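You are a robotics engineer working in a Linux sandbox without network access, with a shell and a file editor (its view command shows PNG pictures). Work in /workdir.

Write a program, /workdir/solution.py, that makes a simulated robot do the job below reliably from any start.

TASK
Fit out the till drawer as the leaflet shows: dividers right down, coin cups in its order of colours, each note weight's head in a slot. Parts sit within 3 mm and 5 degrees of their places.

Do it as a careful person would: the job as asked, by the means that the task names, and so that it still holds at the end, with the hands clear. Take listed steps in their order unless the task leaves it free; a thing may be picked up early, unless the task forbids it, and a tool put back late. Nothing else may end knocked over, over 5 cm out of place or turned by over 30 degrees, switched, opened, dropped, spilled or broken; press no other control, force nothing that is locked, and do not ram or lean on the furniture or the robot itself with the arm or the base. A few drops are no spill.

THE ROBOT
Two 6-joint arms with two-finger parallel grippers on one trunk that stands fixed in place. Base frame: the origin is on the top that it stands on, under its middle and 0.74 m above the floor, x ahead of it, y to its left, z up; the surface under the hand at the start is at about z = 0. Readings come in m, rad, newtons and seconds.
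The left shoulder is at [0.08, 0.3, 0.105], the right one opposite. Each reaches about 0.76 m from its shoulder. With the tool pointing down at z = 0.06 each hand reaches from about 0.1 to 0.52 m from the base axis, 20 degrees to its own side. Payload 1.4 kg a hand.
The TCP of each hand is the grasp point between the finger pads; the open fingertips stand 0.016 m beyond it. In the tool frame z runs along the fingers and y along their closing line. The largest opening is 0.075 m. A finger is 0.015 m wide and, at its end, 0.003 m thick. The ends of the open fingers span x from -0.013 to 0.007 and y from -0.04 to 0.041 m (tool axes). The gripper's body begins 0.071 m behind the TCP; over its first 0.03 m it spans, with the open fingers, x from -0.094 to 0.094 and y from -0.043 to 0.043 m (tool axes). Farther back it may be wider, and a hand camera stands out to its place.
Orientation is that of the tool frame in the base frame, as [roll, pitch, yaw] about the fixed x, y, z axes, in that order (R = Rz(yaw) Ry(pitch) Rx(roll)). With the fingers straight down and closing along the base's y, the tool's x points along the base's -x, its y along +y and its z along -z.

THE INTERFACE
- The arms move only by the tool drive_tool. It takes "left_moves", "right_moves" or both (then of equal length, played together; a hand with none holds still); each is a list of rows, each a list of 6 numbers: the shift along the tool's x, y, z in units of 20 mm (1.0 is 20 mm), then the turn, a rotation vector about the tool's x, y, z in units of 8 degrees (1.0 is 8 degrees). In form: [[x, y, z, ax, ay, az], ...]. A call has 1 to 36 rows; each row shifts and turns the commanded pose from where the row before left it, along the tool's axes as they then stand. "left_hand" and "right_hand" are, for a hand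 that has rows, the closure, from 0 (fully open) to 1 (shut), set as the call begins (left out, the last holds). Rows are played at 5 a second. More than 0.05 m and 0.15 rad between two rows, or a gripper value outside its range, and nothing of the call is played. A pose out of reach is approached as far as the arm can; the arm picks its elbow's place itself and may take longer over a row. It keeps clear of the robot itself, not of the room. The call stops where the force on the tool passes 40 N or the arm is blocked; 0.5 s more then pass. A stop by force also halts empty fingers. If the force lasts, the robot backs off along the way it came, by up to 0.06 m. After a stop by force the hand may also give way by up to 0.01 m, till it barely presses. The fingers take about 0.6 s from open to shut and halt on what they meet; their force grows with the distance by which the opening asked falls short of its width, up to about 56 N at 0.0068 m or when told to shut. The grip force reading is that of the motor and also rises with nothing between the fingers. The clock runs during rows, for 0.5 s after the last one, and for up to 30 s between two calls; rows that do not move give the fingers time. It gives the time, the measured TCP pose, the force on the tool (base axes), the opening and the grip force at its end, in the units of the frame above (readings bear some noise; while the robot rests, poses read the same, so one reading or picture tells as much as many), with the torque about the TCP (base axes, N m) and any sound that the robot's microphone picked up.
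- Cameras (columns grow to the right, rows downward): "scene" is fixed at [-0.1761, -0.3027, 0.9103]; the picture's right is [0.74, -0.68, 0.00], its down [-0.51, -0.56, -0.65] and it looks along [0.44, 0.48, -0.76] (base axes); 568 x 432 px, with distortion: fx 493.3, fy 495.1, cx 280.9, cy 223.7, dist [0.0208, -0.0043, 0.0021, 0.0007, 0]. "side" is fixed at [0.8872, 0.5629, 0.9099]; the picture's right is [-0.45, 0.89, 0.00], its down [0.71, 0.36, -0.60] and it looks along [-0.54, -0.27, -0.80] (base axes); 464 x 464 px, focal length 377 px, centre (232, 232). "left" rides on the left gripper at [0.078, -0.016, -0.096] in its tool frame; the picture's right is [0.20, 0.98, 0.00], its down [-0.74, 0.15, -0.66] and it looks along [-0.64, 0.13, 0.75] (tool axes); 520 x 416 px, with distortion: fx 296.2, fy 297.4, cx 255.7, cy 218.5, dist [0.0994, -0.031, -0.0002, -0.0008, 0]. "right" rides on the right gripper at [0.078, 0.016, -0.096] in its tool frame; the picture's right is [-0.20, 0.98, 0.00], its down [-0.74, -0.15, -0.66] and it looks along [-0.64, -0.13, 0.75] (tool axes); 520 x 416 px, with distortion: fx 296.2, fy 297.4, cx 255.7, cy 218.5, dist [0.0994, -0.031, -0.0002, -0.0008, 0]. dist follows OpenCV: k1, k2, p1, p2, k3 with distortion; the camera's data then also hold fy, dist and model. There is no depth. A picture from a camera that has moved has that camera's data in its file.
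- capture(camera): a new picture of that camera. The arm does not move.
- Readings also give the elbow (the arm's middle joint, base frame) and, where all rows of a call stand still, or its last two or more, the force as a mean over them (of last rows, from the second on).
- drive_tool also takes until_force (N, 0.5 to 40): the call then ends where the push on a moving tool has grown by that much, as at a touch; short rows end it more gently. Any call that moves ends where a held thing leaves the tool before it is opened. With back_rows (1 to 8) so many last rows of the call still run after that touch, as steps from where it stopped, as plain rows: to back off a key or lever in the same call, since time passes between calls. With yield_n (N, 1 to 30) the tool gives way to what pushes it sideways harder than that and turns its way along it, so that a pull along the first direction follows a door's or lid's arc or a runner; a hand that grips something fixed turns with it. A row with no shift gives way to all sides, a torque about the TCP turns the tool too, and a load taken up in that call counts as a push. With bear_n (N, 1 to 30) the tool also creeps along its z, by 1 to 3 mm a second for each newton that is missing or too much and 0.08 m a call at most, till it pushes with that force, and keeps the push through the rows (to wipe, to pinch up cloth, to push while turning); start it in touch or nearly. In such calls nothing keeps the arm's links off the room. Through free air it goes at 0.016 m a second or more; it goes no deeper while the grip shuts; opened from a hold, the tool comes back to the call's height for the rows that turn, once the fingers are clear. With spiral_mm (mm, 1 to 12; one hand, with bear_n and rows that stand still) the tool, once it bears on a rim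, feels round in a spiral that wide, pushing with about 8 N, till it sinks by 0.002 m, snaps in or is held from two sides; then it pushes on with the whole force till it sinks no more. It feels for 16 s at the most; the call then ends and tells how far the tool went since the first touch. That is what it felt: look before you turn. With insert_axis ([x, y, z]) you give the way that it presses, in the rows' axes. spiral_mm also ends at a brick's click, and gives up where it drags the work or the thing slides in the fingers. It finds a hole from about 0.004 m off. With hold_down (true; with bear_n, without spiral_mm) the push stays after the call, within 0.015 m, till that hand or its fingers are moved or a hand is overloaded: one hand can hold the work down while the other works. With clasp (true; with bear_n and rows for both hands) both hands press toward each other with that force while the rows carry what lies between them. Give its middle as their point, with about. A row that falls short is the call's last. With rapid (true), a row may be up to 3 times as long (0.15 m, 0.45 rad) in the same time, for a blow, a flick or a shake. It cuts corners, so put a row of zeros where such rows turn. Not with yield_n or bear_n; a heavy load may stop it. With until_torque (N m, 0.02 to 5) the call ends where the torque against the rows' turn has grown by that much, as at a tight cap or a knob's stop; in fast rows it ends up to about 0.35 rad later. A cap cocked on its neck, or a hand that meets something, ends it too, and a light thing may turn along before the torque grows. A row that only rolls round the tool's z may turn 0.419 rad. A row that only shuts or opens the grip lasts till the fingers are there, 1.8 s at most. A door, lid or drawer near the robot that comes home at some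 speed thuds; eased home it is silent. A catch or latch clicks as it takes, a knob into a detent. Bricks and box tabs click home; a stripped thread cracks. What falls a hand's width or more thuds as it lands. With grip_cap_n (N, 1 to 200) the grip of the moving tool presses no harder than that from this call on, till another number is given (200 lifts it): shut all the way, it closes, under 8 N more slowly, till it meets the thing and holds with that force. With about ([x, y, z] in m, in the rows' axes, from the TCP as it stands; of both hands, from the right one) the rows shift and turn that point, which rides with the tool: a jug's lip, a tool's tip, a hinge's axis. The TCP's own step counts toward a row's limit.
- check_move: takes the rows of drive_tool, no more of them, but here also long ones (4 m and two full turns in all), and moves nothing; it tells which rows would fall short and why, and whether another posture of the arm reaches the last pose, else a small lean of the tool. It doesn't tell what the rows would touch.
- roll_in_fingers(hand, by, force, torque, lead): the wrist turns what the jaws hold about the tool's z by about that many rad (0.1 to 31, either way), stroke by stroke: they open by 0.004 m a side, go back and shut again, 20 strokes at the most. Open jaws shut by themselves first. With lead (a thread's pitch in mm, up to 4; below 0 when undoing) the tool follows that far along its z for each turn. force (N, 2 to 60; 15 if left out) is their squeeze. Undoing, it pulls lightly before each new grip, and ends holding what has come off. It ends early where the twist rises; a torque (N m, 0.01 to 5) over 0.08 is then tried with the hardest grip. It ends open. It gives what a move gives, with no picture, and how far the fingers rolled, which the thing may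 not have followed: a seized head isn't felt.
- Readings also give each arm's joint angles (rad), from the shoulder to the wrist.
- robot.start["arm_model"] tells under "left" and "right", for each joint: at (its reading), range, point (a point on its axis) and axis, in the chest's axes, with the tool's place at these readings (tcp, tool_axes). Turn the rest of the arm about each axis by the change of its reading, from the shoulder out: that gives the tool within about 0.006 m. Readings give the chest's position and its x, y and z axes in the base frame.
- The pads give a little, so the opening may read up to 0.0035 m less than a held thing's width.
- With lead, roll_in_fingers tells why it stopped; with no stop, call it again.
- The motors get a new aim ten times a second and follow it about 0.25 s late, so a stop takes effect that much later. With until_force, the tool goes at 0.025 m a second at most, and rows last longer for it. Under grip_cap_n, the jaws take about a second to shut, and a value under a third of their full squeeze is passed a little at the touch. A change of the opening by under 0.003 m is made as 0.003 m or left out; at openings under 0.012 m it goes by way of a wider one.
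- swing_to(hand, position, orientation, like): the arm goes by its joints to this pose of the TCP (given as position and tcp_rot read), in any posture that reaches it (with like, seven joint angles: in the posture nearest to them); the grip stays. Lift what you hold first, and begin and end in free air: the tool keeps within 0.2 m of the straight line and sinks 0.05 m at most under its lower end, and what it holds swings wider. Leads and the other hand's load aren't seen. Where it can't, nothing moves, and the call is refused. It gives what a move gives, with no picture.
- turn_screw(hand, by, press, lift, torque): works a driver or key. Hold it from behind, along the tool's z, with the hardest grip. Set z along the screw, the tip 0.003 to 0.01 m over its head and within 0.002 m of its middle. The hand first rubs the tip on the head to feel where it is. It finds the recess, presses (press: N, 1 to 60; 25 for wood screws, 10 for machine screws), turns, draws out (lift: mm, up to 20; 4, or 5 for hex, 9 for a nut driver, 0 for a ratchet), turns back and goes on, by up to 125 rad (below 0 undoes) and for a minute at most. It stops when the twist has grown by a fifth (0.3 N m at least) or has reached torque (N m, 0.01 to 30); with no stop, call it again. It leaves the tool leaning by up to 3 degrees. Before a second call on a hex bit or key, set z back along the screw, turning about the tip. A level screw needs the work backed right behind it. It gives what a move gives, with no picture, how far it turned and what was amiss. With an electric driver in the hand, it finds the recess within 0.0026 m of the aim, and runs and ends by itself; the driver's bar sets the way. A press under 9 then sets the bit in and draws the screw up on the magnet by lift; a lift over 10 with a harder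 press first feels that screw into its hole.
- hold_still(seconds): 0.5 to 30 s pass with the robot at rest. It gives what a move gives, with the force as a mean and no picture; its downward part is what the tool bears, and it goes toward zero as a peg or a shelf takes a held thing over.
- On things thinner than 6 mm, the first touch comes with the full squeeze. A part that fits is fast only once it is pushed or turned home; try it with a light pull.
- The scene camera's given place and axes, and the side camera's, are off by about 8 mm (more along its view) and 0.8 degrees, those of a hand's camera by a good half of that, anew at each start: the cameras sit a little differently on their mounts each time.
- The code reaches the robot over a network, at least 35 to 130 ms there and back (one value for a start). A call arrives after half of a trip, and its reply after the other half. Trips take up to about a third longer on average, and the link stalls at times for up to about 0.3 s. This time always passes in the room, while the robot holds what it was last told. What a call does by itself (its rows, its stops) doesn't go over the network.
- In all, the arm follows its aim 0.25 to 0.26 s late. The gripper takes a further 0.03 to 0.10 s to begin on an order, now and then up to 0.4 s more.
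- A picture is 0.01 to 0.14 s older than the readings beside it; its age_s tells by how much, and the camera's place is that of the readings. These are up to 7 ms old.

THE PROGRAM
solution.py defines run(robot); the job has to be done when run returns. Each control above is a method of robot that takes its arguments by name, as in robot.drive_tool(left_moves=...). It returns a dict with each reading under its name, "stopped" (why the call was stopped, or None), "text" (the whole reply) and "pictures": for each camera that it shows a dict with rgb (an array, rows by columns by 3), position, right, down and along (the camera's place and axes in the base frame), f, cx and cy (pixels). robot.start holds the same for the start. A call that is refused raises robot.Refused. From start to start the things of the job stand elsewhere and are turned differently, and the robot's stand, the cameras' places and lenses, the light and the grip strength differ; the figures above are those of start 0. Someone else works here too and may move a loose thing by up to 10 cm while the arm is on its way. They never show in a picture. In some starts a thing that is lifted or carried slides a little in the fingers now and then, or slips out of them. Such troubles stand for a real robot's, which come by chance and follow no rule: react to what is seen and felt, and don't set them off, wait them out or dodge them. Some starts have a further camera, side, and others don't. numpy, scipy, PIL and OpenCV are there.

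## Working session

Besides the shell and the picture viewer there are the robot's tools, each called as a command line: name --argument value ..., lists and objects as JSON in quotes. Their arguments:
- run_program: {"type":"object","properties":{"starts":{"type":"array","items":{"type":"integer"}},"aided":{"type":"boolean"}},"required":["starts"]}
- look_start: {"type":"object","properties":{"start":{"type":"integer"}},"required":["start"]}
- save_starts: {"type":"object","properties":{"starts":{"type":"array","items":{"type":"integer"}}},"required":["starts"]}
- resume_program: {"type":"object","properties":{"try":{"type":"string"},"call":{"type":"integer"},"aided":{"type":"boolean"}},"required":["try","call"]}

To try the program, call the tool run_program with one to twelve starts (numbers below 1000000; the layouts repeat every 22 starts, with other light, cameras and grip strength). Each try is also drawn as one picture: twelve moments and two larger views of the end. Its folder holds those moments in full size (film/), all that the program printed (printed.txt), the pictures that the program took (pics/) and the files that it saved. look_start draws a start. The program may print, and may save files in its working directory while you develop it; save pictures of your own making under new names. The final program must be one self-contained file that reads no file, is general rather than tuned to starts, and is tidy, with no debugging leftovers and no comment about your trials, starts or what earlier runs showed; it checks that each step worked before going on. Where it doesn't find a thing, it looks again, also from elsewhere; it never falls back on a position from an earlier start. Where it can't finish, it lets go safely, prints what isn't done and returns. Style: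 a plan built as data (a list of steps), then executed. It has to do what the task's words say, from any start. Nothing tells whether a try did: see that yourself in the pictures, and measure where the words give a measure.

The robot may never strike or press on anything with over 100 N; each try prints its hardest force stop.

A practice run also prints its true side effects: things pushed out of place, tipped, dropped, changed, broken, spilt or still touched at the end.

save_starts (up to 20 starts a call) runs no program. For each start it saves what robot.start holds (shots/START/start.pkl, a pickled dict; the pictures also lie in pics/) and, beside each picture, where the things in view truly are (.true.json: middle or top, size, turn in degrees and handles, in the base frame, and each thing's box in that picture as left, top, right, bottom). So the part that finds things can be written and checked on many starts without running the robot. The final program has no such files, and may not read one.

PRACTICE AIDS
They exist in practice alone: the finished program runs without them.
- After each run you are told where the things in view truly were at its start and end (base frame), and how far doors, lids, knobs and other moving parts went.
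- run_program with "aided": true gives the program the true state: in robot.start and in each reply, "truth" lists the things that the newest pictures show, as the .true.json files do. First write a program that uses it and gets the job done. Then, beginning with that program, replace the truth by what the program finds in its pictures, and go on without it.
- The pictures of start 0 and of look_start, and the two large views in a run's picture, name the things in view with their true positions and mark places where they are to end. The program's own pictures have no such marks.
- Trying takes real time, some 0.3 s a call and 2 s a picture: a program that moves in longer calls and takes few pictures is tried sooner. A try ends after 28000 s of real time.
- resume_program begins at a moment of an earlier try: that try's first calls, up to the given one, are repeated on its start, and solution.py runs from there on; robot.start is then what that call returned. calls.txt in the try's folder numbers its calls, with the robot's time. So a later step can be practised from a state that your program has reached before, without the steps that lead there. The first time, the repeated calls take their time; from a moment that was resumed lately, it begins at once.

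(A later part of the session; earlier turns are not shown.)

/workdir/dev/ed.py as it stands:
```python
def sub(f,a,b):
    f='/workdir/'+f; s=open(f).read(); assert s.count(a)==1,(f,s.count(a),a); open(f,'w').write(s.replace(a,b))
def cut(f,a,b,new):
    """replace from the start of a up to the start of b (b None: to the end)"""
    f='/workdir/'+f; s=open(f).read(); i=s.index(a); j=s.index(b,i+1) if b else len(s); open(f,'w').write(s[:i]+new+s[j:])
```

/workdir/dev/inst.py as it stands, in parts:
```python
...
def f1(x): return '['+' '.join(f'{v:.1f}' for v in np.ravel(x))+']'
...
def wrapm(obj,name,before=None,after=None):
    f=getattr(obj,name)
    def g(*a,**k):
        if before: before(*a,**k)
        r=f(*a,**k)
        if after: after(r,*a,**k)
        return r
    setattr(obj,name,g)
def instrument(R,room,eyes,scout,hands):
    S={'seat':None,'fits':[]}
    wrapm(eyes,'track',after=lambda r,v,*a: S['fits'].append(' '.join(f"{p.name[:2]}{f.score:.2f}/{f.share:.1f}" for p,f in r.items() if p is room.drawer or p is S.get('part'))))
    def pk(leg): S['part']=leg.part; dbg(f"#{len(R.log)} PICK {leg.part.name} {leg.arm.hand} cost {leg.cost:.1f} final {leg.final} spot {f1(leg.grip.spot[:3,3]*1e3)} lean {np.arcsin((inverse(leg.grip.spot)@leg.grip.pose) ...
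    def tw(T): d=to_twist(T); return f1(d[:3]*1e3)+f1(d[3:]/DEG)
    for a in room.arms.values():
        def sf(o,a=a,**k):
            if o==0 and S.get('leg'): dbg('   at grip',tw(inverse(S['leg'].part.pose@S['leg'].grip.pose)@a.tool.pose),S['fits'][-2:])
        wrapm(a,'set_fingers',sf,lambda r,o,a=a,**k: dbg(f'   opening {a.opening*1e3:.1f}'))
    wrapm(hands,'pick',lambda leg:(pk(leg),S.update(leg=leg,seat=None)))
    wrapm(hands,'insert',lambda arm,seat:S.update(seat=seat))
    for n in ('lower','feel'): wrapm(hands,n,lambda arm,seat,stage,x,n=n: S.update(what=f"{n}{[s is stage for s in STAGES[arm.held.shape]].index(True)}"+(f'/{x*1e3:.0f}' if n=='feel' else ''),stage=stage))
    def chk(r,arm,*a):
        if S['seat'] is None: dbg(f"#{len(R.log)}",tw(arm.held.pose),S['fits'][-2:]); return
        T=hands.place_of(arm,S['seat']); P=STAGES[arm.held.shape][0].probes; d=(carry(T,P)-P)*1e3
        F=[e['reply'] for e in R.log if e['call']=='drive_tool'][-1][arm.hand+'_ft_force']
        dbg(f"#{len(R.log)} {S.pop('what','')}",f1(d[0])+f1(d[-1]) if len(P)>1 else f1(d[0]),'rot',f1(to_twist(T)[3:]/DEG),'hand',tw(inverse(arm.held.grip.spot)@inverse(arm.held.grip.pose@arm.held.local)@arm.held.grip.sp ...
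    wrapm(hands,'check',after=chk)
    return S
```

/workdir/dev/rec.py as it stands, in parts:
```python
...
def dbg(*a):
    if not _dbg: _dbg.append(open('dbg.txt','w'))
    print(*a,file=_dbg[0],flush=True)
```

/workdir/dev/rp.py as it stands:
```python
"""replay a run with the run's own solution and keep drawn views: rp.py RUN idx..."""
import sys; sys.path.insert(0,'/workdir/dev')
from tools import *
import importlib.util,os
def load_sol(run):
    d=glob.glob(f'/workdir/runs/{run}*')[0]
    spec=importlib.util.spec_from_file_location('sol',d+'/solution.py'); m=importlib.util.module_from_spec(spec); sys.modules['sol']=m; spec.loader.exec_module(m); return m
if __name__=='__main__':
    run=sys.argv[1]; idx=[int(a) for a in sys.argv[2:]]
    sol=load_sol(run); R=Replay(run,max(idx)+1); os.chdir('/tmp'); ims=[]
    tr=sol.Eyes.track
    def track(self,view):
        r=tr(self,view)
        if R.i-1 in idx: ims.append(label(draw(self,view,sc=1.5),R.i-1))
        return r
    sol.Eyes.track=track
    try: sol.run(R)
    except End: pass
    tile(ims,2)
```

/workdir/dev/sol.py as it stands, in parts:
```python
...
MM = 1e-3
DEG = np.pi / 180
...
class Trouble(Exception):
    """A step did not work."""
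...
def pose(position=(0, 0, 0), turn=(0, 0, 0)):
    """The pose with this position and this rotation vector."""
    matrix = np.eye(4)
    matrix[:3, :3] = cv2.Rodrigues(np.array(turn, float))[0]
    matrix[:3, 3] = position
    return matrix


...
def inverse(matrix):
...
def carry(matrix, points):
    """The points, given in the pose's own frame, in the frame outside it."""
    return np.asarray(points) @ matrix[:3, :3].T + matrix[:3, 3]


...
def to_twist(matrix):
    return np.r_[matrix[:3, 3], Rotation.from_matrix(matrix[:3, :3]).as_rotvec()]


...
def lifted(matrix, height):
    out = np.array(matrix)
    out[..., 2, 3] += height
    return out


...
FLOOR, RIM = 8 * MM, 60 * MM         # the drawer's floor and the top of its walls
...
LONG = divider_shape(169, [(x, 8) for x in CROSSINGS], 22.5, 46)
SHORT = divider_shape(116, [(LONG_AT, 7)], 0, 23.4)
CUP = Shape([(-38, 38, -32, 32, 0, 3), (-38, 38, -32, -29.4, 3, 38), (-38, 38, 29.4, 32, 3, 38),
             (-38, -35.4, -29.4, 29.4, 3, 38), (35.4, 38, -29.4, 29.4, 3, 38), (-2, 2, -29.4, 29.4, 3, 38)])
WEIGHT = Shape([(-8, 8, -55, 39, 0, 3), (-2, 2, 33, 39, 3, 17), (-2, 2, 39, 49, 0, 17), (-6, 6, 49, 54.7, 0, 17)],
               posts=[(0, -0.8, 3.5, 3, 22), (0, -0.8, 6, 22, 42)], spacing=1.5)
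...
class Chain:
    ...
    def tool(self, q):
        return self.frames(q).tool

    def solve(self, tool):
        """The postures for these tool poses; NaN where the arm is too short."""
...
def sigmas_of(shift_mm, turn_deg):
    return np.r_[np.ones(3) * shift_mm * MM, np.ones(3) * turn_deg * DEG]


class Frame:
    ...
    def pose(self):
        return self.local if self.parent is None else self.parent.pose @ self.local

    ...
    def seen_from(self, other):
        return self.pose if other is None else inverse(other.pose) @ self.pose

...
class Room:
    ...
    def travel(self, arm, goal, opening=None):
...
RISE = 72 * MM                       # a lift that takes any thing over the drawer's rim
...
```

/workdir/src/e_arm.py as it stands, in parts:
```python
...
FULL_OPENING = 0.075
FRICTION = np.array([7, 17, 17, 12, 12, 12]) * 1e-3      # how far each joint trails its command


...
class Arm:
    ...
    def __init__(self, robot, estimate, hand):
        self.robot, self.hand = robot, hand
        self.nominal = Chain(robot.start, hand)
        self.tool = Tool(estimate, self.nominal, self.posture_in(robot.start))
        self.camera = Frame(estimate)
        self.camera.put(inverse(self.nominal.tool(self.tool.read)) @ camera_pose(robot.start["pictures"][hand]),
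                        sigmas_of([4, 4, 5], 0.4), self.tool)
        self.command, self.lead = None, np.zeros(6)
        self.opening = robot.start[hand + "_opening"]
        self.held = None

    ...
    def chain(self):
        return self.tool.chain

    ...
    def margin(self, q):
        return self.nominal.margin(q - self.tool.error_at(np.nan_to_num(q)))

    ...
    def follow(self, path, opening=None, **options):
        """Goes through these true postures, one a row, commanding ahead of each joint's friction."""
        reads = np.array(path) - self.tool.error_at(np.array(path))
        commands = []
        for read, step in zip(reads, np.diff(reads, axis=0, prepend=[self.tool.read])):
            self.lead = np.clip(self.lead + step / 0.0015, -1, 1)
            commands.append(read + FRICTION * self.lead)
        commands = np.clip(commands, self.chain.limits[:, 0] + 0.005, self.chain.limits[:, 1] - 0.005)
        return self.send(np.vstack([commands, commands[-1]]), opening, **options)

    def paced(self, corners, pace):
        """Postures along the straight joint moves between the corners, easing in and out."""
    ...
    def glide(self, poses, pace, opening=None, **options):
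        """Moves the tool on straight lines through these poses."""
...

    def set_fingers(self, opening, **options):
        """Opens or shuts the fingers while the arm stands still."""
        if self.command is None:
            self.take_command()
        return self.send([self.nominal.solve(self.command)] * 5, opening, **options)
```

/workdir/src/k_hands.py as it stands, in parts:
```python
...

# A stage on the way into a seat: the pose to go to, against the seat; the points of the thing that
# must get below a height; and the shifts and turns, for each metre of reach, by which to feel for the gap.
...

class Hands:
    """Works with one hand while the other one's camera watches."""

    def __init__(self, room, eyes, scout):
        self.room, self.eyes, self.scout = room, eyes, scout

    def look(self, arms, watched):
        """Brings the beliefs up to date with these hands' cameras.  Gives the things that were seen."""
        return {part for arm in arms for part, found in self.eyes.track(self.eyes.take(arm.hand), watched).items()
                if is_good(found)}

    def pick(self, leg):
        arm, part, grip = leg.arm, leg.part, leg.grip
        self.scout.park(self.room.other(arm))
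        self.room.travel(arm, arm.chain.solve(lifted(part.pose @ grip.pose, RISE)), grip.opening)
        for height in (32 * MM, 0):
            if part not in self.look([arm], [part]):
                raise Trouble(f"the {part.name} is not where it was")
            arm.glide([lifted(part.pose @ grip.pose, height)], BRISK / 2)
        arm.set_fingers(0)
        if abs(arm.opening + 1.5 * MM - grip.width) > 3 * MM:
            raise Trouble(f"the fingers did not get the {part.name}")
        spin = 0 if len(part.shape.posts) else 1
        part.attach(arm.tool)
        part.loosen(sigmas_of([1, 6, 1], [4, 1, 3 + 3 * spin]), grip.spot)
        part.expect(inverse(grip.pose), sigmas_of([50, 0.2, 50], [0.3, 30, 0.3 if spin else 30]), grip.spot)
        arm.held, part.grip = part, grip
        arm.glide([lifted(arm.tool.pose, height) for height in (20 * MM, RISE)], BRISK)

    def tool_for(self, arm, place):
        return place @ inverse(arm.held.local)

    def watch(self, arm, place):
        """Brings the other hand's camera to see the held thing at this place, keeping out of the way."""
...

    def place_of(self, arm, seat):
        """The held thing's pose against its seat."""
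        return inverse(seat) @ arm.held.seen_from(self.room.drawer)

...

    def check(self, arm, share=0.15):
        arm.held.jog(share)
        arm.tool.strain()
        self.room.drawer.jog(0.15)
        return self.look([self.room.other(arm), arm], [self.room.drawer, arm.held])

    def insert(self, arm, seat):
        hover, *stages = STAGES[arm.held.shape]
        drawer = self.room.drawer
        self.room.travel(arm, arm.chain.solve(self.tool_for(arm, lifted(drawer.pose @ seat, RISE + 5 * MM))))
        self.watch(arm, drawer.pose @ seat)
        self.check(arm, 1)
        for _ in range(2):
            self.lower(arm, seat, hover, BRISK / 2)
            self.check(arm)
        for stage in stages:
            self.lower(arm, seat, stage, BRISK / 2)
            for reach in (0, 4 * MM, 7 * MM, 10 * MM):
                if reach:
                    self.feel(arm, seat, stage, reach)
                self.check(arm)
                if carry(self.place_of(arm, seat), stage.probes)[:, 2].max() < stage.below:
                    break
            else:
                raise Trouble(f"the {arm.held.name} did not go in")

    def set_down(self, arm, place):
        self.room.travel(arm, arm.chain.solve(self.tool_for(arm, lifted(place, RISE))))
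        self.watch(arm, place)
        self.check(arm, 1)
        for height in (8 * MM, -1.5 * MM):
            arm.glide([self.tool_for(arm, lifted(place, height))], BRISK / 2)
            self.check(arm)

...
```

View /workdir/dev/m.png

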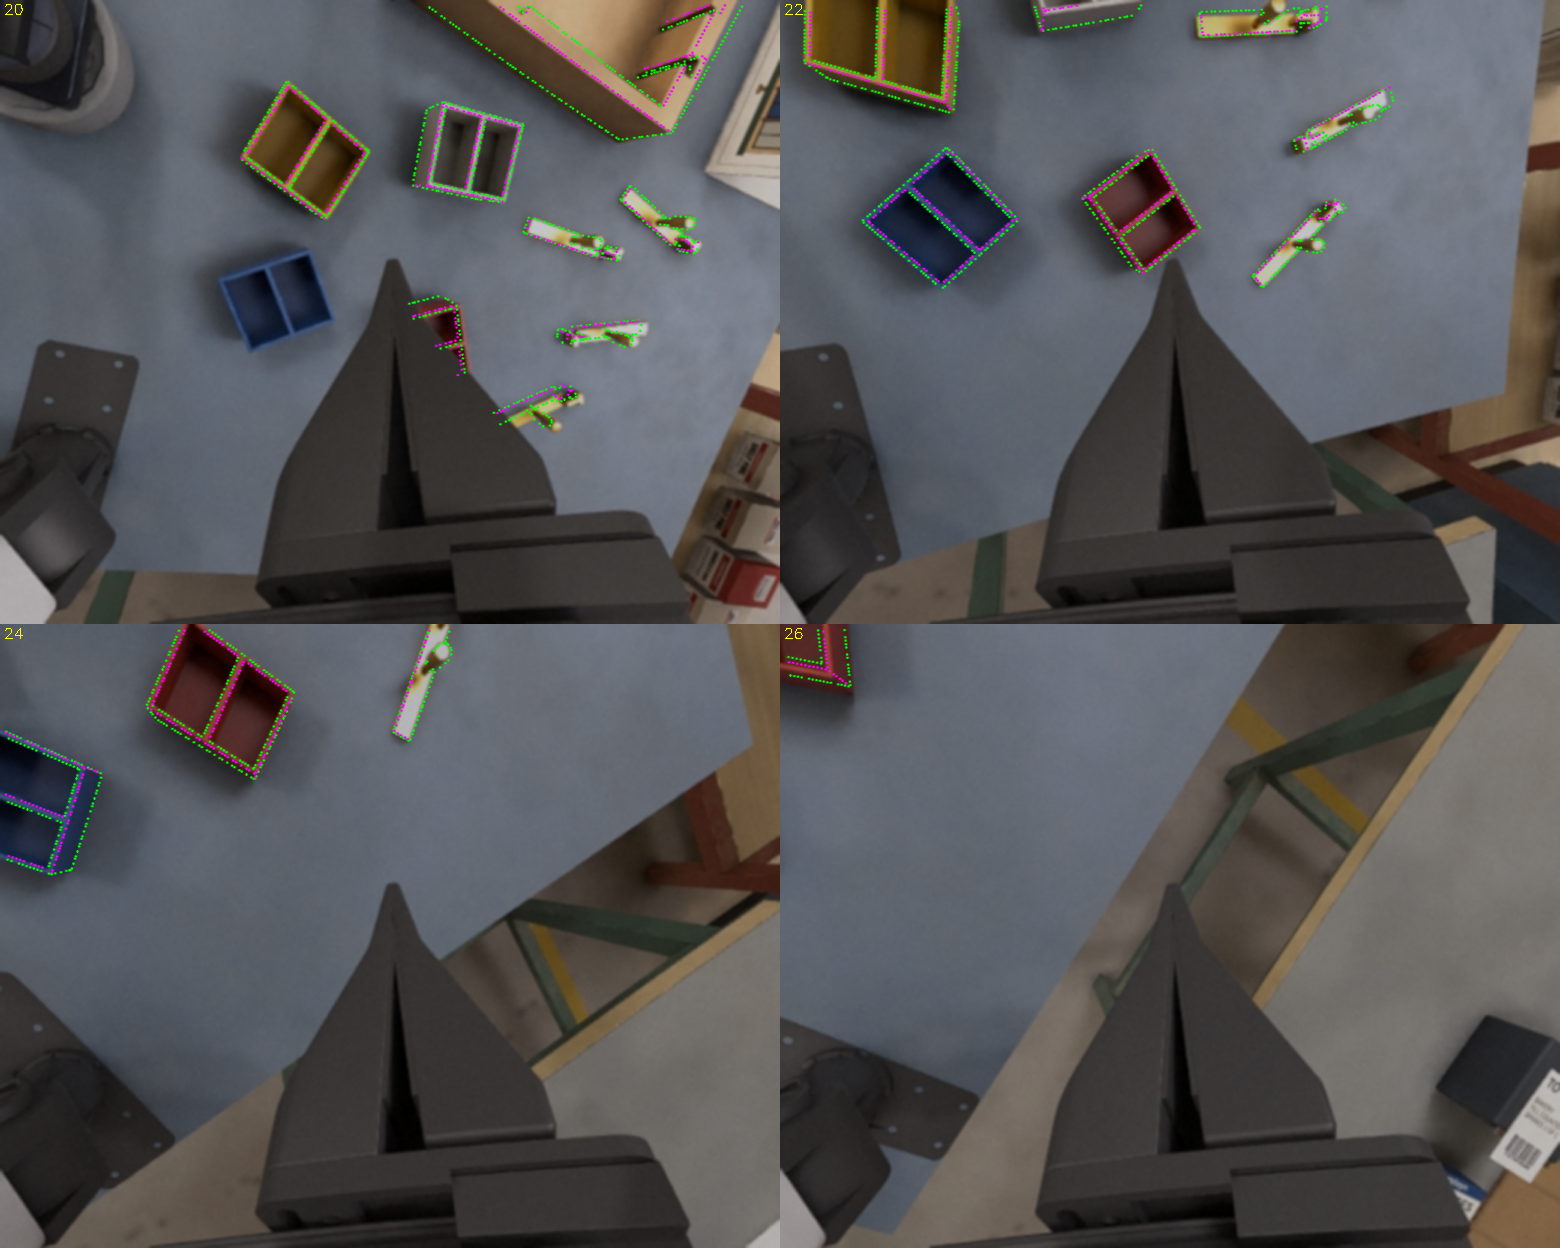

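```bash
cd /workdir && sed -i 's/def track(self,view):/def track(self,view,*a):/; s/r=tr(self,view)/r=tr(self,view,*a)/; s/sc=1.5/sc=float(os.environ.get("SC",1.2))/' dev/rp.py && python - <<'EOF'
import sys; sys.path.insert(0,'dev')
from ed import *
f='src/e_arm.py'
sub(f,'''FRICTION = np.array([7, 17, 17, 12, 12, 12]) * 1e-3      # how far each joint trails its command
''','''FRICTION = np.array([7, 17, 17, 12, 12, 12]) * 1e-3      # about how far each joint trails its command
RUN_UP = 0.022                                           # a turn that takes up any joint's play
SLOW, EASY, BRISK = 2 * MM, 4 * MM, 8 * MM               # how far the tool goes in a row
''')
sub(f,'''        self.opening = robot.start[hand + "_opening"]
''','''        self.trail = np.array([-FRICTION, FRICTION])
        self.opening = robot.start[hand + "_opening"]
''')
sub(f,'commands.append(read + FRICTION * self.lead)','commands.append(read + (self.trail[0] * (1 - self.lead) + self.trail[1] * (1 + self.lead)) / 2)')
sub(f,'''    def set_fingers''','''    def settle(self, target):
        """Comes down to a pose with a run-up of every joint, and learns from the miss how far they trail."""
        above, goal = self.chain.solve(np.array([lifted(target, 18 * MM), target]))
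        if np.isnan(above + goal).any():
            raise Trouble(f"the {self.hand} hand cannot reach")
        rising = goal - above > -0.003
        start = goal - np.where(rising, 1, -1) * np.maximum(np.abs(goal - above), RUN_UP)
        if self.follow(np.vstack([self.paced([self.tool.posture, start], BRISK), self.paced([start, goal], EASY)])):
            self.trail[rising.astype(int), range(6)] += 0.8 * np.clip(goal - self.tool.posture, -0.012, 0.012)

    def set_fingers''')
f='src/k_hands.py'
cut(f,'# A stage on the way','class Hands:','''# A way into a seat: points of the thing, the pose where it hovers, how far they may be off there, and stages.
# A stage is a path, and a height that it brings the points below.  All poses are against the seat.
# The soft arm lags far behind a dragged thing, so a path that ends at a stop leads well beyond it.
Way = namedtuple("Way", "probes hover leeway stages")
Stage = namedtuple("Stage", "path pace below")
OVER = (RIM - FLOOR) / MM


def spot(x=0.0, y=0.0, z=0.0, about_x=0.0, about_y=0.0):
    return pose(np.multiply((x, y, z), MM), np.multiply((about_x, about_y, 0), DEG))


def divider_way(half, side):
    """Leaning, the divider dips one lower edge into its grooves, is drawn against their walls and set upright."""
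    lean = -10 * side
    enter = [spot(0, -4 * side, OVER - 5, lean), spot(0, 11 * side, OVER - 5, lean),
             spot(0, 3 * side, OVER - 8), spot(0, 0, OVER - 15)]
    stages = [Stage(enter, EASY, OVER - 3.5), Stage([spot(z=26)], EASY, 38)]
    if half == 116:
        stages.append(Stage([spot(x, 0, 16) for x in (0, 11 * side, -11 * side, 0)], SLOW, 20.5))
    stages.append(Stage([spot(z=-2)], EASY, 3))
    return Way([(half, 0, 0), (-half, 0, 0)], spot(0, -4 * side, OVER + 5, lean), (1.2, 2.2, 2.5), stages)


def cup_way(side):
    """Tipped, the cup dips one corner into its pocket, is drawn into the pocket's corner and set level."""
    tip = (3.5, 3 * side)
    enter = [spot(-3 * side, 3.5, 44, *tip), spot(8 * side, -8, 44, *tip), spot(3 * side, -3, 40), spot(z=32)]
    return Way(CUP.corners[::2] / MM, spot(-3 * side, 3.5, OVER + 6, *tip), (2, 2, 2.5),
               [Stage(enter, EASY, 42), Stage([spot(z=0)], EASY, 4)])


WEIGHT_WAY = Way([(0, 52, 0), (0, 0, 0)], spot(z=OVER + 5), (1, 1, 2.5),
                 [Stage([spot(z=OVER - 10)], EASY, OVER - 4), Stage([spot(z=-1)], EASY, 3)])
WAYS = {LONG: [divider_way(169, side) for side in (1, -1)], SHORT: [divider_way(116, side) for side in (1, -1)],
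        CUP: [cup_way(side) for side in (1, -1)], WEIGHT: [WEIGHT_WAY]}


''')
sub(f,'''        for height in (32 * MM, 0):
            if part not in self.look([arm], [part]):
                raise Trouble(f"the {part.name} is not where it was")
            arm.glide([lifted(part.pose @ grip.pose, height)], BRISK / 2)
''','''        for height in (32 * MM, 0):
            if part not in self.look([arm], [part]):
                raise Trouble(f"the {part.name} is not where it was")
            arm.settle(lifted(part.pose @ grip.pose, height))
''')
cut(f,'    def place_of(','    def check(','''    def probes(self, arm, seat, way):
        """Where the held thing's points are against the seat, in millimetres."""
        return carry(inverse(seat) @ arm.held.seen_from(self.room.drawer), np.multiply(way.probes, MM)) / MM

''')
cut(f,'    def insert(','    def set_down(','''    def ease(self, arm, seat, way):
        """How far the arm stays from its limits on this way."""
        places = self.room.drawer.pose @ seat @ np.array([lifted(way.hover, 18 * MM), *way.stages[0].path])
        return arm.margin(arm.chain.solve(self.tool_for(arm, places))).min()

    def hover(self, arm, seat, way):
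        for _ in range(4):
            arm.settle(self.tool_for(arm, self.room.drawer.pose @ seat @ way.hover))
            self.check(arm)
            miss = self.probes(arm, seat, way) - carry(way.hover, np.multiply(way.probes, MM)) / MM
            if (np.abs(miss) < way.leeway).all():
                return

    def go_through(self, arm, seat, way):
        """Plays the stages, the first one from where the thing hovers.  Tells whether all of them worked."""
        for stage in way.stages:
            for _ in range(1 if stage is way.stages[0] else 3):
                origin = arm.held.pose @ inverse(way.hover) if stage is way.stages[0] else self.room.drawer.pose @ seat
                arm.glide(self.tool_for(arm, origin @ stage.path), stage.pace)
                self.check(arm)
                if self.probes(arm, seat, way)[:, 2].max() < stage.below:
                    break
            else:
                return False
        return True

    def insert(self, arm, seat):
        drawer = self.room.drawer
        self.room.travel(arm, arm.chain.solve(self.tool_for(arm, lifted(drawer.pose @ seat, RISE + 5 * MM))))
        self.watch(arm, drawer.pose @ seat)
        self.check(arm, 1)
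        ways = sorted(WAYS[arm.held.shape], key=lambda way: -self.ease(arm, seat, way))
        ways = ways[:1] + [way for way in ways[1:] if self.ease(arm, seat, way) > 0.03]
        for way in itertools.islice(itertools.cycle(ways), 5):
            self.hover(arm, seat, way)
            if self.go_through(arm, seat, way):
                return
            arm.glide([self.tool_for(arm, lifted(drawer.pose @ seat, (OVER + 10) * MM))], BRISK)
            self.check(arm)
        raise Trouble(f"the {arm.held.name} did not go in")

''')
s=open(f).read().replace('BRISK / 2','EASY'); open(f,'w').write(s)
cut('dev/inst.py',"    for n in ('lower','feel')","    wrapm(hands,'check'",'''    wrapm(hands,'hover',lambda arm,seat,way: S.update(way=way))
    for a in room.arms.values():
        wrapm(a,'settle',lambda T,a=a: S.update(what='hov',t0=a.trail.copy()))
        wrapm(a,'glide',lambda P,*x,**k: S.update(what=f'go{len(P)}'))
    def chk(r,arm,*a):
        if S['seat'] is None or 'way' not in S: dbg(f"#{len(R.log)}",tw(arm.held.pose),S['fits'][-2:]); return
        way=S['way']; P=np.array(way.probes); d=hands.probes(arm,S['seat'],way)-P; what=S.pop('what','')
        if what=='hov': d-=carry(way.hover,P*MM)/MM-P
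        T=inverse(S['seat'])@arm.held.seen_from(room.drawer); g=arm.held.grip
        F=[e['reply'] for e in R.log if e['call']=='drive_tool'][-1][arm.hand+'_ft_force']; h=to_twist(inverse(g.spot)@inverse(g.pose@arm.held.local)@g.spot)/sigmas_of(1,1)
        dbg(f"#{len(R.log)} {what}",f1(d[0])+f1(d[-1]),'rot',f1(to_twist(T)[3:]/DEG),'hand',f1(h[[0,2,4,5]]),f'Fz {F[2]:.0f}',*S['fits'][-2:])
''')
sub('dev/inst.py',"lambda arm,seat:S.update(seat=seat))","lambda arm,seat:(S.update(seat=seat),S.pop('way',0)))")
sub('dev/inst.py','''f"{p.name[:2]}{f.score:.2f}/{f.share:.1f}"''','''f"{p.name[0]}{f.score*100:.0f}"''')
EOF
./build.sh dev/rec.py dev/inst.py dev/exp9.py && python -c "import solution"
```

```text
(no output)
```

run_program --starts '[0]' --aided true

```text
start 0: the program crashed; ended at 124 s after 51 calls; force stops 0; side effects: till long is still touched; picture: runs/018_start0/film.png
truly, at the start (base frame, m): till drawer middle [0.343, 0.311, 0.033], turned -95.0 degrees; long divider middle [0.321, 0.736, 0.029], turned 9.0 degrees; short divider middle [0.329, 0.687, 0.029], turned 9.0 degrees; short divider middle [0.336, 0.637, 0.029], turned 9.0 degrees; short divider middle [0.344, 0.588, 0.029], turned 9.0 degrees; coin cup middle [0.337, -0.126, 0.019], turned 120.0 degrees; coin cup middle [0.177, -0.001, 0.019], turned -17.0 degrees; coin cup middle [0.186, -0.118, 0.019], turned -144.0 degrees; coin cup middle [0.311, 0.048, 0.019], turned 8.0 degrees; note weight middle [0.556, 0.067, 0.021], turned -103.0 degrees; note weight middle [0.462, 0.019, 0.021], turned -89.0 degrees; note weight middle [0.551, -0.062, 0.021], turned 110.0 degrees; note weight middle [0.498, -0.171, 0.021], turned -53.0 degrees; till drawer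 leaflet middle [0.685, 0.342, 0.133], turned -90.0 degrees; divider rack middle [0.332, 0.662, 0.009], turned -81.0 degrees
truly, at the end (base frame, m): till drawer middle [0.343, 0.311, 0.033], turned -95.0 degrees; long divider middle [0.311, 0.314, 0.108], turned 85.0 degrees; short divider middle [0.329, 0.687, 0.029], turned 9.0 degrees; short divider middle [0.336, 0.637, 0.029], turned 9.0 degrees; short divider middle [0.344, 0.588, 0.029], turned 9.0 degrees; coin cup middle [0.337, -0.126, 0.019], turned 120.0 degrees; coin cup middle [0.177, -0.001, 0.019], turned -17.0 degrees; coin cup middle [0.186, -0.118, 0.019], turned -144.0 degrees; coin cup middle [0.311, 0.048, 0.019], turned 8.0 degrees; note weight middle [0.556, 0.067, 0.021], turned -103.0 degrees; note weight middle [0.462, 0.019, 0.021], turned -89.0 degrees; note weight middle [0.551, -0.062, 0.021], turned 110.0 degrees; note weight middle [0.498, -0.171, 0.021], turned -53.0 degrees; till drawer leaflet middle [0.685, 0.342, 0.133], turned -90.0 degrees; divider rack middle [0.332, 0.662, 0.009], turned -81.0 degrees
Traceback (most recent call last):
  File "solution.py", line 1779, in run
    hands.insert(leg.arm,seat); hands.let_go(leg.arm,room.drawer,FLOOR); hands.look([room.other(leg.arm),leg.arm],[room.drawer,leg.part])
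    ~~~~~~~~~~~~^^^^^^^^^^^^^^
  File "solution.py", line 1736, in g
    r=f(*a,**k)
  File "solution.py", line 1657, in insert
    self.watch(arm, drawer.pose @ seat)
    ~~~~~~~~~~^^^^^^^^^^^^^^^^^^^^^^^^^
  File "solution.py", line 1611, in watch
    points = carry(lifted(place, 0.03 + RIM_OVER / 2), part.balls(np.eye(4))[0])
                                        ^^^^^^^^
NameError: name 'RIM_OVER' is not defined
```

```bash
cd /workdir && cat > dev/lint.py <<'EOF'
import dis,builtins,types,sys,re
sys.path.insert(0,'/workdir'); src=open('/workdir/solution.py').read(); g={}; exec(compile(src,'solution.py','exec'),g)
def walk(c):
    for i in dis.get_instructions(c):
        if i.opname=='LOAD_GLOBAL' and i.argval not in g and not hasattr(builtins,i.argval): print('UNDEFINED',i.argval,'in',c.co_name)
    for k in c.co_consts:
        if isinstance(k,types.CodeType): walk(k)
walk(compile(src,'solution.py','exec'))
defs=set(re.findall(r'def (\w+)',src))
for o,m in set(re.findall(r'\b(self|room|eyes|scout|hands|arm|part|tool|planner)\.(\w+)\(',src)):
    if m not in defs and m not in ('Refused',): print('NO METHOD?',o,m)
EOF
echo 'python dev/lint.py' >> build.sh; cat build.sh; sed -i 's/lifted(place, 0.03 + RIM_OVER \/ 2)/lifted(place, OVER * MM)/' src/k_hands.py; ./build.sh dev/rec.py dev/inst.py dev/exp9.py
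```

```text
#!/bin/bash
cd /workdir; cat src/*.py "$@" > solution.py; cp solution.py dev/sol.py
python dev/lint.py
```

run_program --starts '[0]' --aided true

```text
start 0: the program ran to its end; ended at 564 s after 262 calls; force stops 0; side effects: till short is still touched; picture: runs/019_start0/film.png
truly, at the start (base frame, m): till drawer middle [0.343, 0.311, 0.033], turned -95.0 degrees; long divider middle [0.321, 0.736, 0.029], turned 9.0 degrees; short divider middle [0.329, 0.687, 0.029], turned 9.0 degrees; short divider middle [0.336, 0.637, 0.029], turned 9.0 degrees; short divider middle [0.344, 0.588, 0.029], turned 9.0 degrees; coin cup middle [0.337, -0.126, 0.019], turned 120.0 degrees; coin cup middle [0.177, -0.001, 0.019], turned -17.0 degrees; coin cup middle [0.186, -0.118, 0.019], turned -144.0 degrees; coin cup middle [0.311, 0.048, 0.019], turned 8.0 degrees; note weight middle [0.556, 0.067, 0.021], turned -103.0 degrees; note weight middle [0.462, 0.019, 0.021], turned -89.0 degrees; note weight middle [0.551, -0.062, 0.021], turned 110.0 degrees; note weight middle [0.498, -0.171, 0.021], turned -53.0 degrees; till drawer leaflet middle [0.685, 0.342, 0.133], turned -90.0 degrees; divider rack middle [0.332, 0.662, 0.009], turned -81.0 degrees
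truly, at the end (base frame, m): till drawer middle [0.343, 0.311, 0.033], turned -95.0 degrees; long divider middle [0.313, 0.313, 0.031], turned 85.0 degrees; short divider middle [0.329, 0.687, 0.029], turned 9.0 degrees; short divider middle [0.336, 0.637, 0.029], turned 9.0 degrees; short divider middle [0.354, 0.316, 0.086], turned -5.0 degrees; coin cup middle [0.337, -0.126, 0.019], turned 120.0 degrees; coin cup middle [0.177, -0.001, 0.019], turned -17.0 degrees; coin cup middle [0.186, -0.118, 0.019], turned -144.0 degrees; coin cup middle [0.311, 0.048, 0.019], turned 8.0 degrees; note weight middle [0.556, 0.067, 0.021], turned -103.0 degrees; note weight middle [0.462, 0.019, 0.021], turned -89.0 degrees; note weight middle [0.551, -0.062, 0.021], turned 110.0 degrees; note weight middle [0.498, -0.171, 0.021], turned -53.0 degrees; till drawer leaflet middle [0.685, 0.342, 0.133], turned -90.0 degrees; divider rack middle [0.332, 0.662, 0.009], turned -81.0 degrees
```

```bash
cd /workdir && cat runs/019_start0/dbg.txt | cut -c1-150
```

```text
['red', 'yellow', 'blue', 'white'] 39 75.33161759376526
#44 PICK long divider left cost 2.7 final True spot [-22.0 0.0 33.0] lean -32
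   at grip [-0.2 -0.7 -0.5][0.1 -0.1 0.2] ['l66 d0', 'l62 d0']
   opening 5.0
#56 [309.1 307.9 83.7][-1.2 0.6 85.1] ['d74 l73', 'd71 l63']
#59 hov [-1.3 0.0 -6.1][-1.3 2.0 -2.2] rot [-9.2 0.7 -0.3] hand [-5.5 -0.4 -0.3 -0.0] Fz 0 d73 l78 d69 l56
#62 hov [-1.1 0.9 -1.6][-1.1 -0.4 -2.2] rot [-9.8 -0.1 0.2] hand [-5.6 -0.2 -0.3 -0.0] Fz 1 d75 l80 d71 l56
#65 go4 [-5.6 0.1 24.5][-4.5 2.1 51.4] rot [0.3 4.6 -0.3] hand [-5.1 -1.8 -4.5 -0.0] Fz 4 d73 l77 d68 l65
#68 go1 [0.5 2.4 58.7][0.5 -1.0 61.1] rot [0.1 0.4 0.6] hand [-4.6 -1.6 -4.7 -0.0] Fz -2 d75 l71 d68 l60
#71 hov [-1.0 -0.1 -1.8][-1.0 -1.9 1.9] rot [9.9 0.7 0.2] hand [-5.1 -2.0 -4.6 0.0] Fz 1 d75 l73 d65 l64
#74 go4 [-3.7 1.7 29.0][-3.0 0.2 51.1] rot [-0.5 3.7 0.3] hand [-4.4 -2.8 -7.6 0.0] Fz 3 d75 l80 d63 l61
#77 go1 [-1.1 -0.3 59.9][-1.1 -1.8 59.7] rot [-0.2 -0.0 0.3] hand [-3.7 -3.0 -7.8 0.1] Fz -3 d76 l73 d56 l60
#80 hov [-2.1 1.9 -1.6][-2.1 2.5 -1.3] rot [-9.7 0.1 -0.1] hand [-3.6 -2.9 -7.8 0.0] Fz 1 d77 l78 d68 l57
#83 hov [-0.9 0.8 -1.9][-0.9 0.2 0.1] rot [-10.4 0.3 0.1] hand [-3.8 -3.1 -7.8 0.0] Fz 1 d77 l78 d68 l55
#86 go4 [-0.7 -0.5 35.7][-0.7 -0.7 37.5] rot [-0.7 0.3 0.0] hand [-3.9 -3.1 -7.8 -0.0] Fz 2 d77 l77 d62 l57
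#89 go1 [-0.1 -0.6 24.8][-0.1 -0.5 26.0] rot [-0.1 0.2 -0.0] hand [-3.8 -3.1 -7.9 -0.1] Fz 2 d78 l77 d61 l56
#92 go1 [2.1 0.5 4.4][2.1 -0.3 2.3] rot [-0.1 -0.4 0.1] hand [-3.7 -3.3 -7.8 -0.1] Fz 7 d78 l72 d62 l53
#95 go1 [1.9 0.5 4.5][1.9 -0.2 2.4] rot [-0.1 -0.4 0.1] hand [-3.4 -3.3 -7.7 -0.1] Fz 9 d78 l72 d63 l52
#98 go1 [1.8 0.5 4.5][1.8 -0.1 2.4] rot [-0.0 -0.4 0.1] hand [-3.2 -3.3 -7.8 -0.1] Fz 7 d79 l72 d62 l51
#101 go1 [-0.6 0.6 57.0][-0.5 1.3 58.4] rot [0.4 0.2 -0.1] hand [-3.9 -3.1 -7.9 -0.1] Fz -2 d78 l76 d60 l61
#104 hov [1.2 -0.4 0.7][1.2 -1.2 0.0] rot [9.8 -0.1 0.1] hand [-4.3 -3.2 -7.9 -0.1] Fz 1 d77 l71 d56 l62
#107 go4 [-0.7 0.0 37.2][-0.7 -0.6 38.0] rot [-0.6 0.1 0.1] hand [-3.9 -3.2 -8.0 -0.1] Fz -0 d78 l78 d62 l58
#110 go1 [0.1 0.4 23.8][0.1 -1.3 25.3] rot [-0.0 0.3 0.3] hand [-4.8 -3.3 -8.2 -0.5] Fz 2 d78 l76 d58 l63
#113 go1 [0.1 0.0 3.1][0.1 -0.8 1.5] rot [-0.1 -0.3 0.1] hand [-4.2 -3.5 -8.1 -0.5] Fz 9 d77 l71 d63 l58
#116 go1 [-0.4 -0.1 1.3][-0.4 -0.9 1.4] rot [0.1 0.0 0.1] hand [-4.0 -3.6 -8.0 -0.5] Fz 10 d77 l73 d63 l59
   opening 20.2
   SEATED [3.7 -9.4 -1.5] [1.6 -0.0 0.6] ['d77 l80', 'd70 l70'] 270s
#121 PICK short divider left cost 1.0 final True spot [0.0 0.0 33.0] lean -16
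   at grip [1.6 1.0 0.5][-0.1 0.2 0.2] ['s70 d76', 's77 d81']
   opening 5.0
#132 [354.4 305.0 83.5][-0.6 -0.2 -5.6] ['d73 s64', 'd80 s75']
#135 hov [-1.6 -2.4 -7.4][-1.5 -4.6 -1.0] rot [9.5 1.6 0.4] hand [-6.9 3.7 -0.6 -0.2] Fz 1 d74 s60 d77 s69
#138 hov [0.2 1.5 1.7][0.2 2.1 1.9] rot [9.9 0.0 -0.1] hand [-7.0 3.9 -0.7 -0.3] Fz 2 d73 s57 d77 s68
#141 go4 [-0.9 -3.7 39.5][-0.7 -4.2 47.2] rot [-1.1 1.9 0.1] hand [-8.3 2.9 -2.6 -0.4] Fz 6 d73 s60 d79 s74
#144 go1 [4.5 -0.2 20.8][6.3 -1.6 49.0] rot [-0.1 7.0 0.3] hand [-15.2 -0.9 -10.7 -0.5] Fz 6 d71 s58 d77 s68
#147 go1 [4.2 -0.8 24.5][5.7 -1.1 50.7] rot [-0.6 6.5 0.1] hand [-14.0 -3.6 -20.0 -0.6] Fz 5 d71 s56 d75 s66
#150 go1 [-2.8 -2.1 26.2][-1.1 -3.2 53.7] rot [0.7 6.8 0.2] hand [-5.7 -5.6 -29.4 -0.6] Fz 5 d71 s58 d65 s58
#153 go1 [-8.2 2.8 61.0][-8.2 1.7 61.9] rot [0.6 0.2 0.3] hand [-1.6 -5.7 -29.4 -0.4] Fz 1 d74 s59 d73 s53
#156 hov [-2.1 3.0 -3.6][-2.1 2.1 -1.1] rot [-9.7 0.6 0.3] hand [-0.9 -5.9 -29.3 -0.3] Fz 2 d76 s66 d77 s58
#159 hov [0.1 1.0 0.4][0.1 1.2 0.3] rot [-9.7 -0.0 -0.0] hand [-0.8 -6.0 -29.3 -0.2] Fz 1 d76 s65 d78 s61
#163 go4 [-0.3 1.4 37.2][-0.3 0.3 37.6] rot [-0.1 0.1 0.3] hand [-0.8 -6.0 -29.5 -0.2] Fz 2 d77 s65 d73 s58
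#166 go1 [-1.5 1.2 25.8][-1.5 0.1 25.8] rot [0.3 0.0 0.3] hand [-0.3 -5.9 -29.5 -0.2] Fz 4 d77 s62 d71 s52
#170 go4 [-1.1 1.3 26.4][-1.1 -0.2 25.9] rot [-0.3 -0.1 0.4] hand [-0.3 -5.8 -29.6 -0.2] Fz 14 d78 s64 d71 s50
#174 go4 [-1.0 1.2 25.0][-1.0 -0.3 25.9] rot [-0.4 0.2 0.4] hand [-0.2 -5.8 -29.5 -0.1] Fz 15 d78 s65 d71 s50
#178 go4 [0.7 1.2 28.7][0.7 -0.4 26.1] rot [-0.6 -0.6 0.4] hand [0.1 -5.9 -29.5 -0.1] Fz 13 d78 s64 d71 s51
#181 go1 [-2.0 0.5 56.5][-2.0 1.4 57.7] rot [-0.3 0.3 -0.2] hand [-0.4 -6.1 -29.4 -0.1] Fz -4 d75 s65 d78 s55
#184 hov [1.3 0.9 0.8][1.3 1.3 0.8] rot [9.7 -0.0 -0.1] hand [-0.3 -6.1 -29.4 -0.1] Fz 2 d73 s63 d76 s62
#187 hov [0.2 1.5 0.2][0.2 1.6 -0.9] rot [10.0 -0.3 0.0] hand [-0.2 -6.1 -29.4 -0.1] Fz 2 d74 s62 d76 s59
#191 go4 [-0.7 0.5 33.7][-0.7 1.5 38.1] rot [0.1 1.1 -0.3] hand [-0.1 -6.1 -30.3 -0.1] Fz 3 d78 s62 d70 s55
#194 go1 [-0.0 0.8 26.4][-0.0 0.1 28.4] rot [-0.1 0.5 0.2] hand [-0.5 -5.9 -30.4 -0.1] Fz 5 d79 s63 d71 s51
#198 go4 [0.7 0.9 30.0][0.7 0.3 28.5] rot [-0.2 -0.4 0.2] hand [-0.6 -5.8 -30.4 -0.1] Fz 15 d78 s63 d71 s54
#202 go4 [0.7 1.0 30.1][0.8 -0.1 28.6] rot [-0.6 -0.4 0.3] hand [-0.6 -5.8 -30.4 -0.1] Fz 14 d78 s64 d71 s55
#206 go4 [0.5 1.1 30.2][0.5 -0.4 29.0] rot [-0.4 -0.3 0.4] hand [-0.3 -5.8 -30.4 -0.1] Fz 14 d79 s66 d71 s51
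#209 go1 [-1.9 2.8 56.3][-1.9 3.5 58.1] rot [0.2 0.4 -0.2] hand [-0.2 -6.0 -30.3 -0.2] Fz -3 d75 s64 d76 s57
#212 hov [1.9 2.2 1.1][1.9 2.5 0.8] rot [-9.8 -0.1 -0.1] hand [-0.3 -6.0 -30.4 -0.1] Fz 2 d75 s65 d77 s67
#215 hov [0.2 1.3 -0.8][0.2 1.6 -0.4] rot [-9.8 0.1 -0.1] hand [-0.6 -6.4 -30.2 -0.1] Fz 2 d76 s66 d78 s61
#219 go4 [0.2 1.5 35.6][0.2 0.1 37.4] rot [0.1 0.4 0.3] hand [-0.5 -6.0 -30.5 -0.1] Fz 2 d78 s64 d69 s58
#222 go1 [0.4 1.0 29.3][0.4 0.6 28.8] rot [0.3 -0.1 0.1] hand [-0.6 -5.9 -30.5 -0.1] Fz 7 d78 s62 d71 s54
#226 go4 [0.4 1.0 29.8][0.4 -0.0 32.6] rot [-0.9 0.7 0.3] hand [-0.4 -5.9 -32.1 -0.1] Fz 14 d78 s63 d68 s52
#230 go4 [4.6 1.1 36.7][4.6 0.6 33.3] rot [-0.8 -0.9 0.1] hand [-2.9 -6.0 -32.2 -0.0] Fz 18 d77 s64 d71 s62
#234 go4 [2.0 1.8 38.4][2.1 0.1 33.5] rot [-0.2 -1.2 0.4] hand [-1.3 -5.7 -32.2 -0.0] Fz 20 d77 s65 d68 s61
#237 go1 [-2.0 1.4 53.2][-1.9 2.0 56.4] rot [0.4 0.8 -0.1] hand [-0.7 -6.1 -32.0 -0.1] Fz -4 d73 s65 d77 s56
#240 hov [0.4 0.3 -0.1][0.4 0.3 0.4] rot [9.8 0.1 -0.0] hand [-0.2 -5.9 -32.2 -0.1] Fz 3 d73 s61 d78 s53
#244 go4 [-0.4 0.7 34.9][-0.4 1.4 38.6] rot [-0.4 0.9 -0.2] hand [-0.1 -6.0 -33.0 -0.1] Fz 4 d80 s66 d68 s53
#247 go1 [0.1 1.0 32.8][0.1 0.5 34.7] rot [-0.5 0.5 0.1] hand [-0.3 -5.9 -33.1 -0.2] Fz 16 d79 s64 d66 s51
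#251 go4 [3.9 0.9 37.0][3.9 1.1 35.2] rot [-1.4 -0.4 -0.1] hand [-3.0 -6.1 -33.1 -0.2] Fz 25 d79 s67 d68 s64
#255 go4 [1.5 2.1 39.8][1.6 0.9 34.9] rot [-1.5 -1.2 0.3] hand [-2.6 -6.1 -33.0 -0.1] Fz 26 d77 s65 d63 s70
#259 go4 [1.7 1.1 36.7][1.7 -0.0 35.7] rot [-1.6 -0.2 0.3] hand [-1.4 -5.7 -33.5 -0.1] Fz 26 d78 s66 d66 s54
#262 go1 [-3.0 6.7 53.4][-3.0 5.6 56.8] rot [0.5 0.8 0.3] hand [-0.4 -5.9 -33.3 -0.1] Fz -4 d74 s64 d76 s61
TROUBLE the short divider did not go in
```

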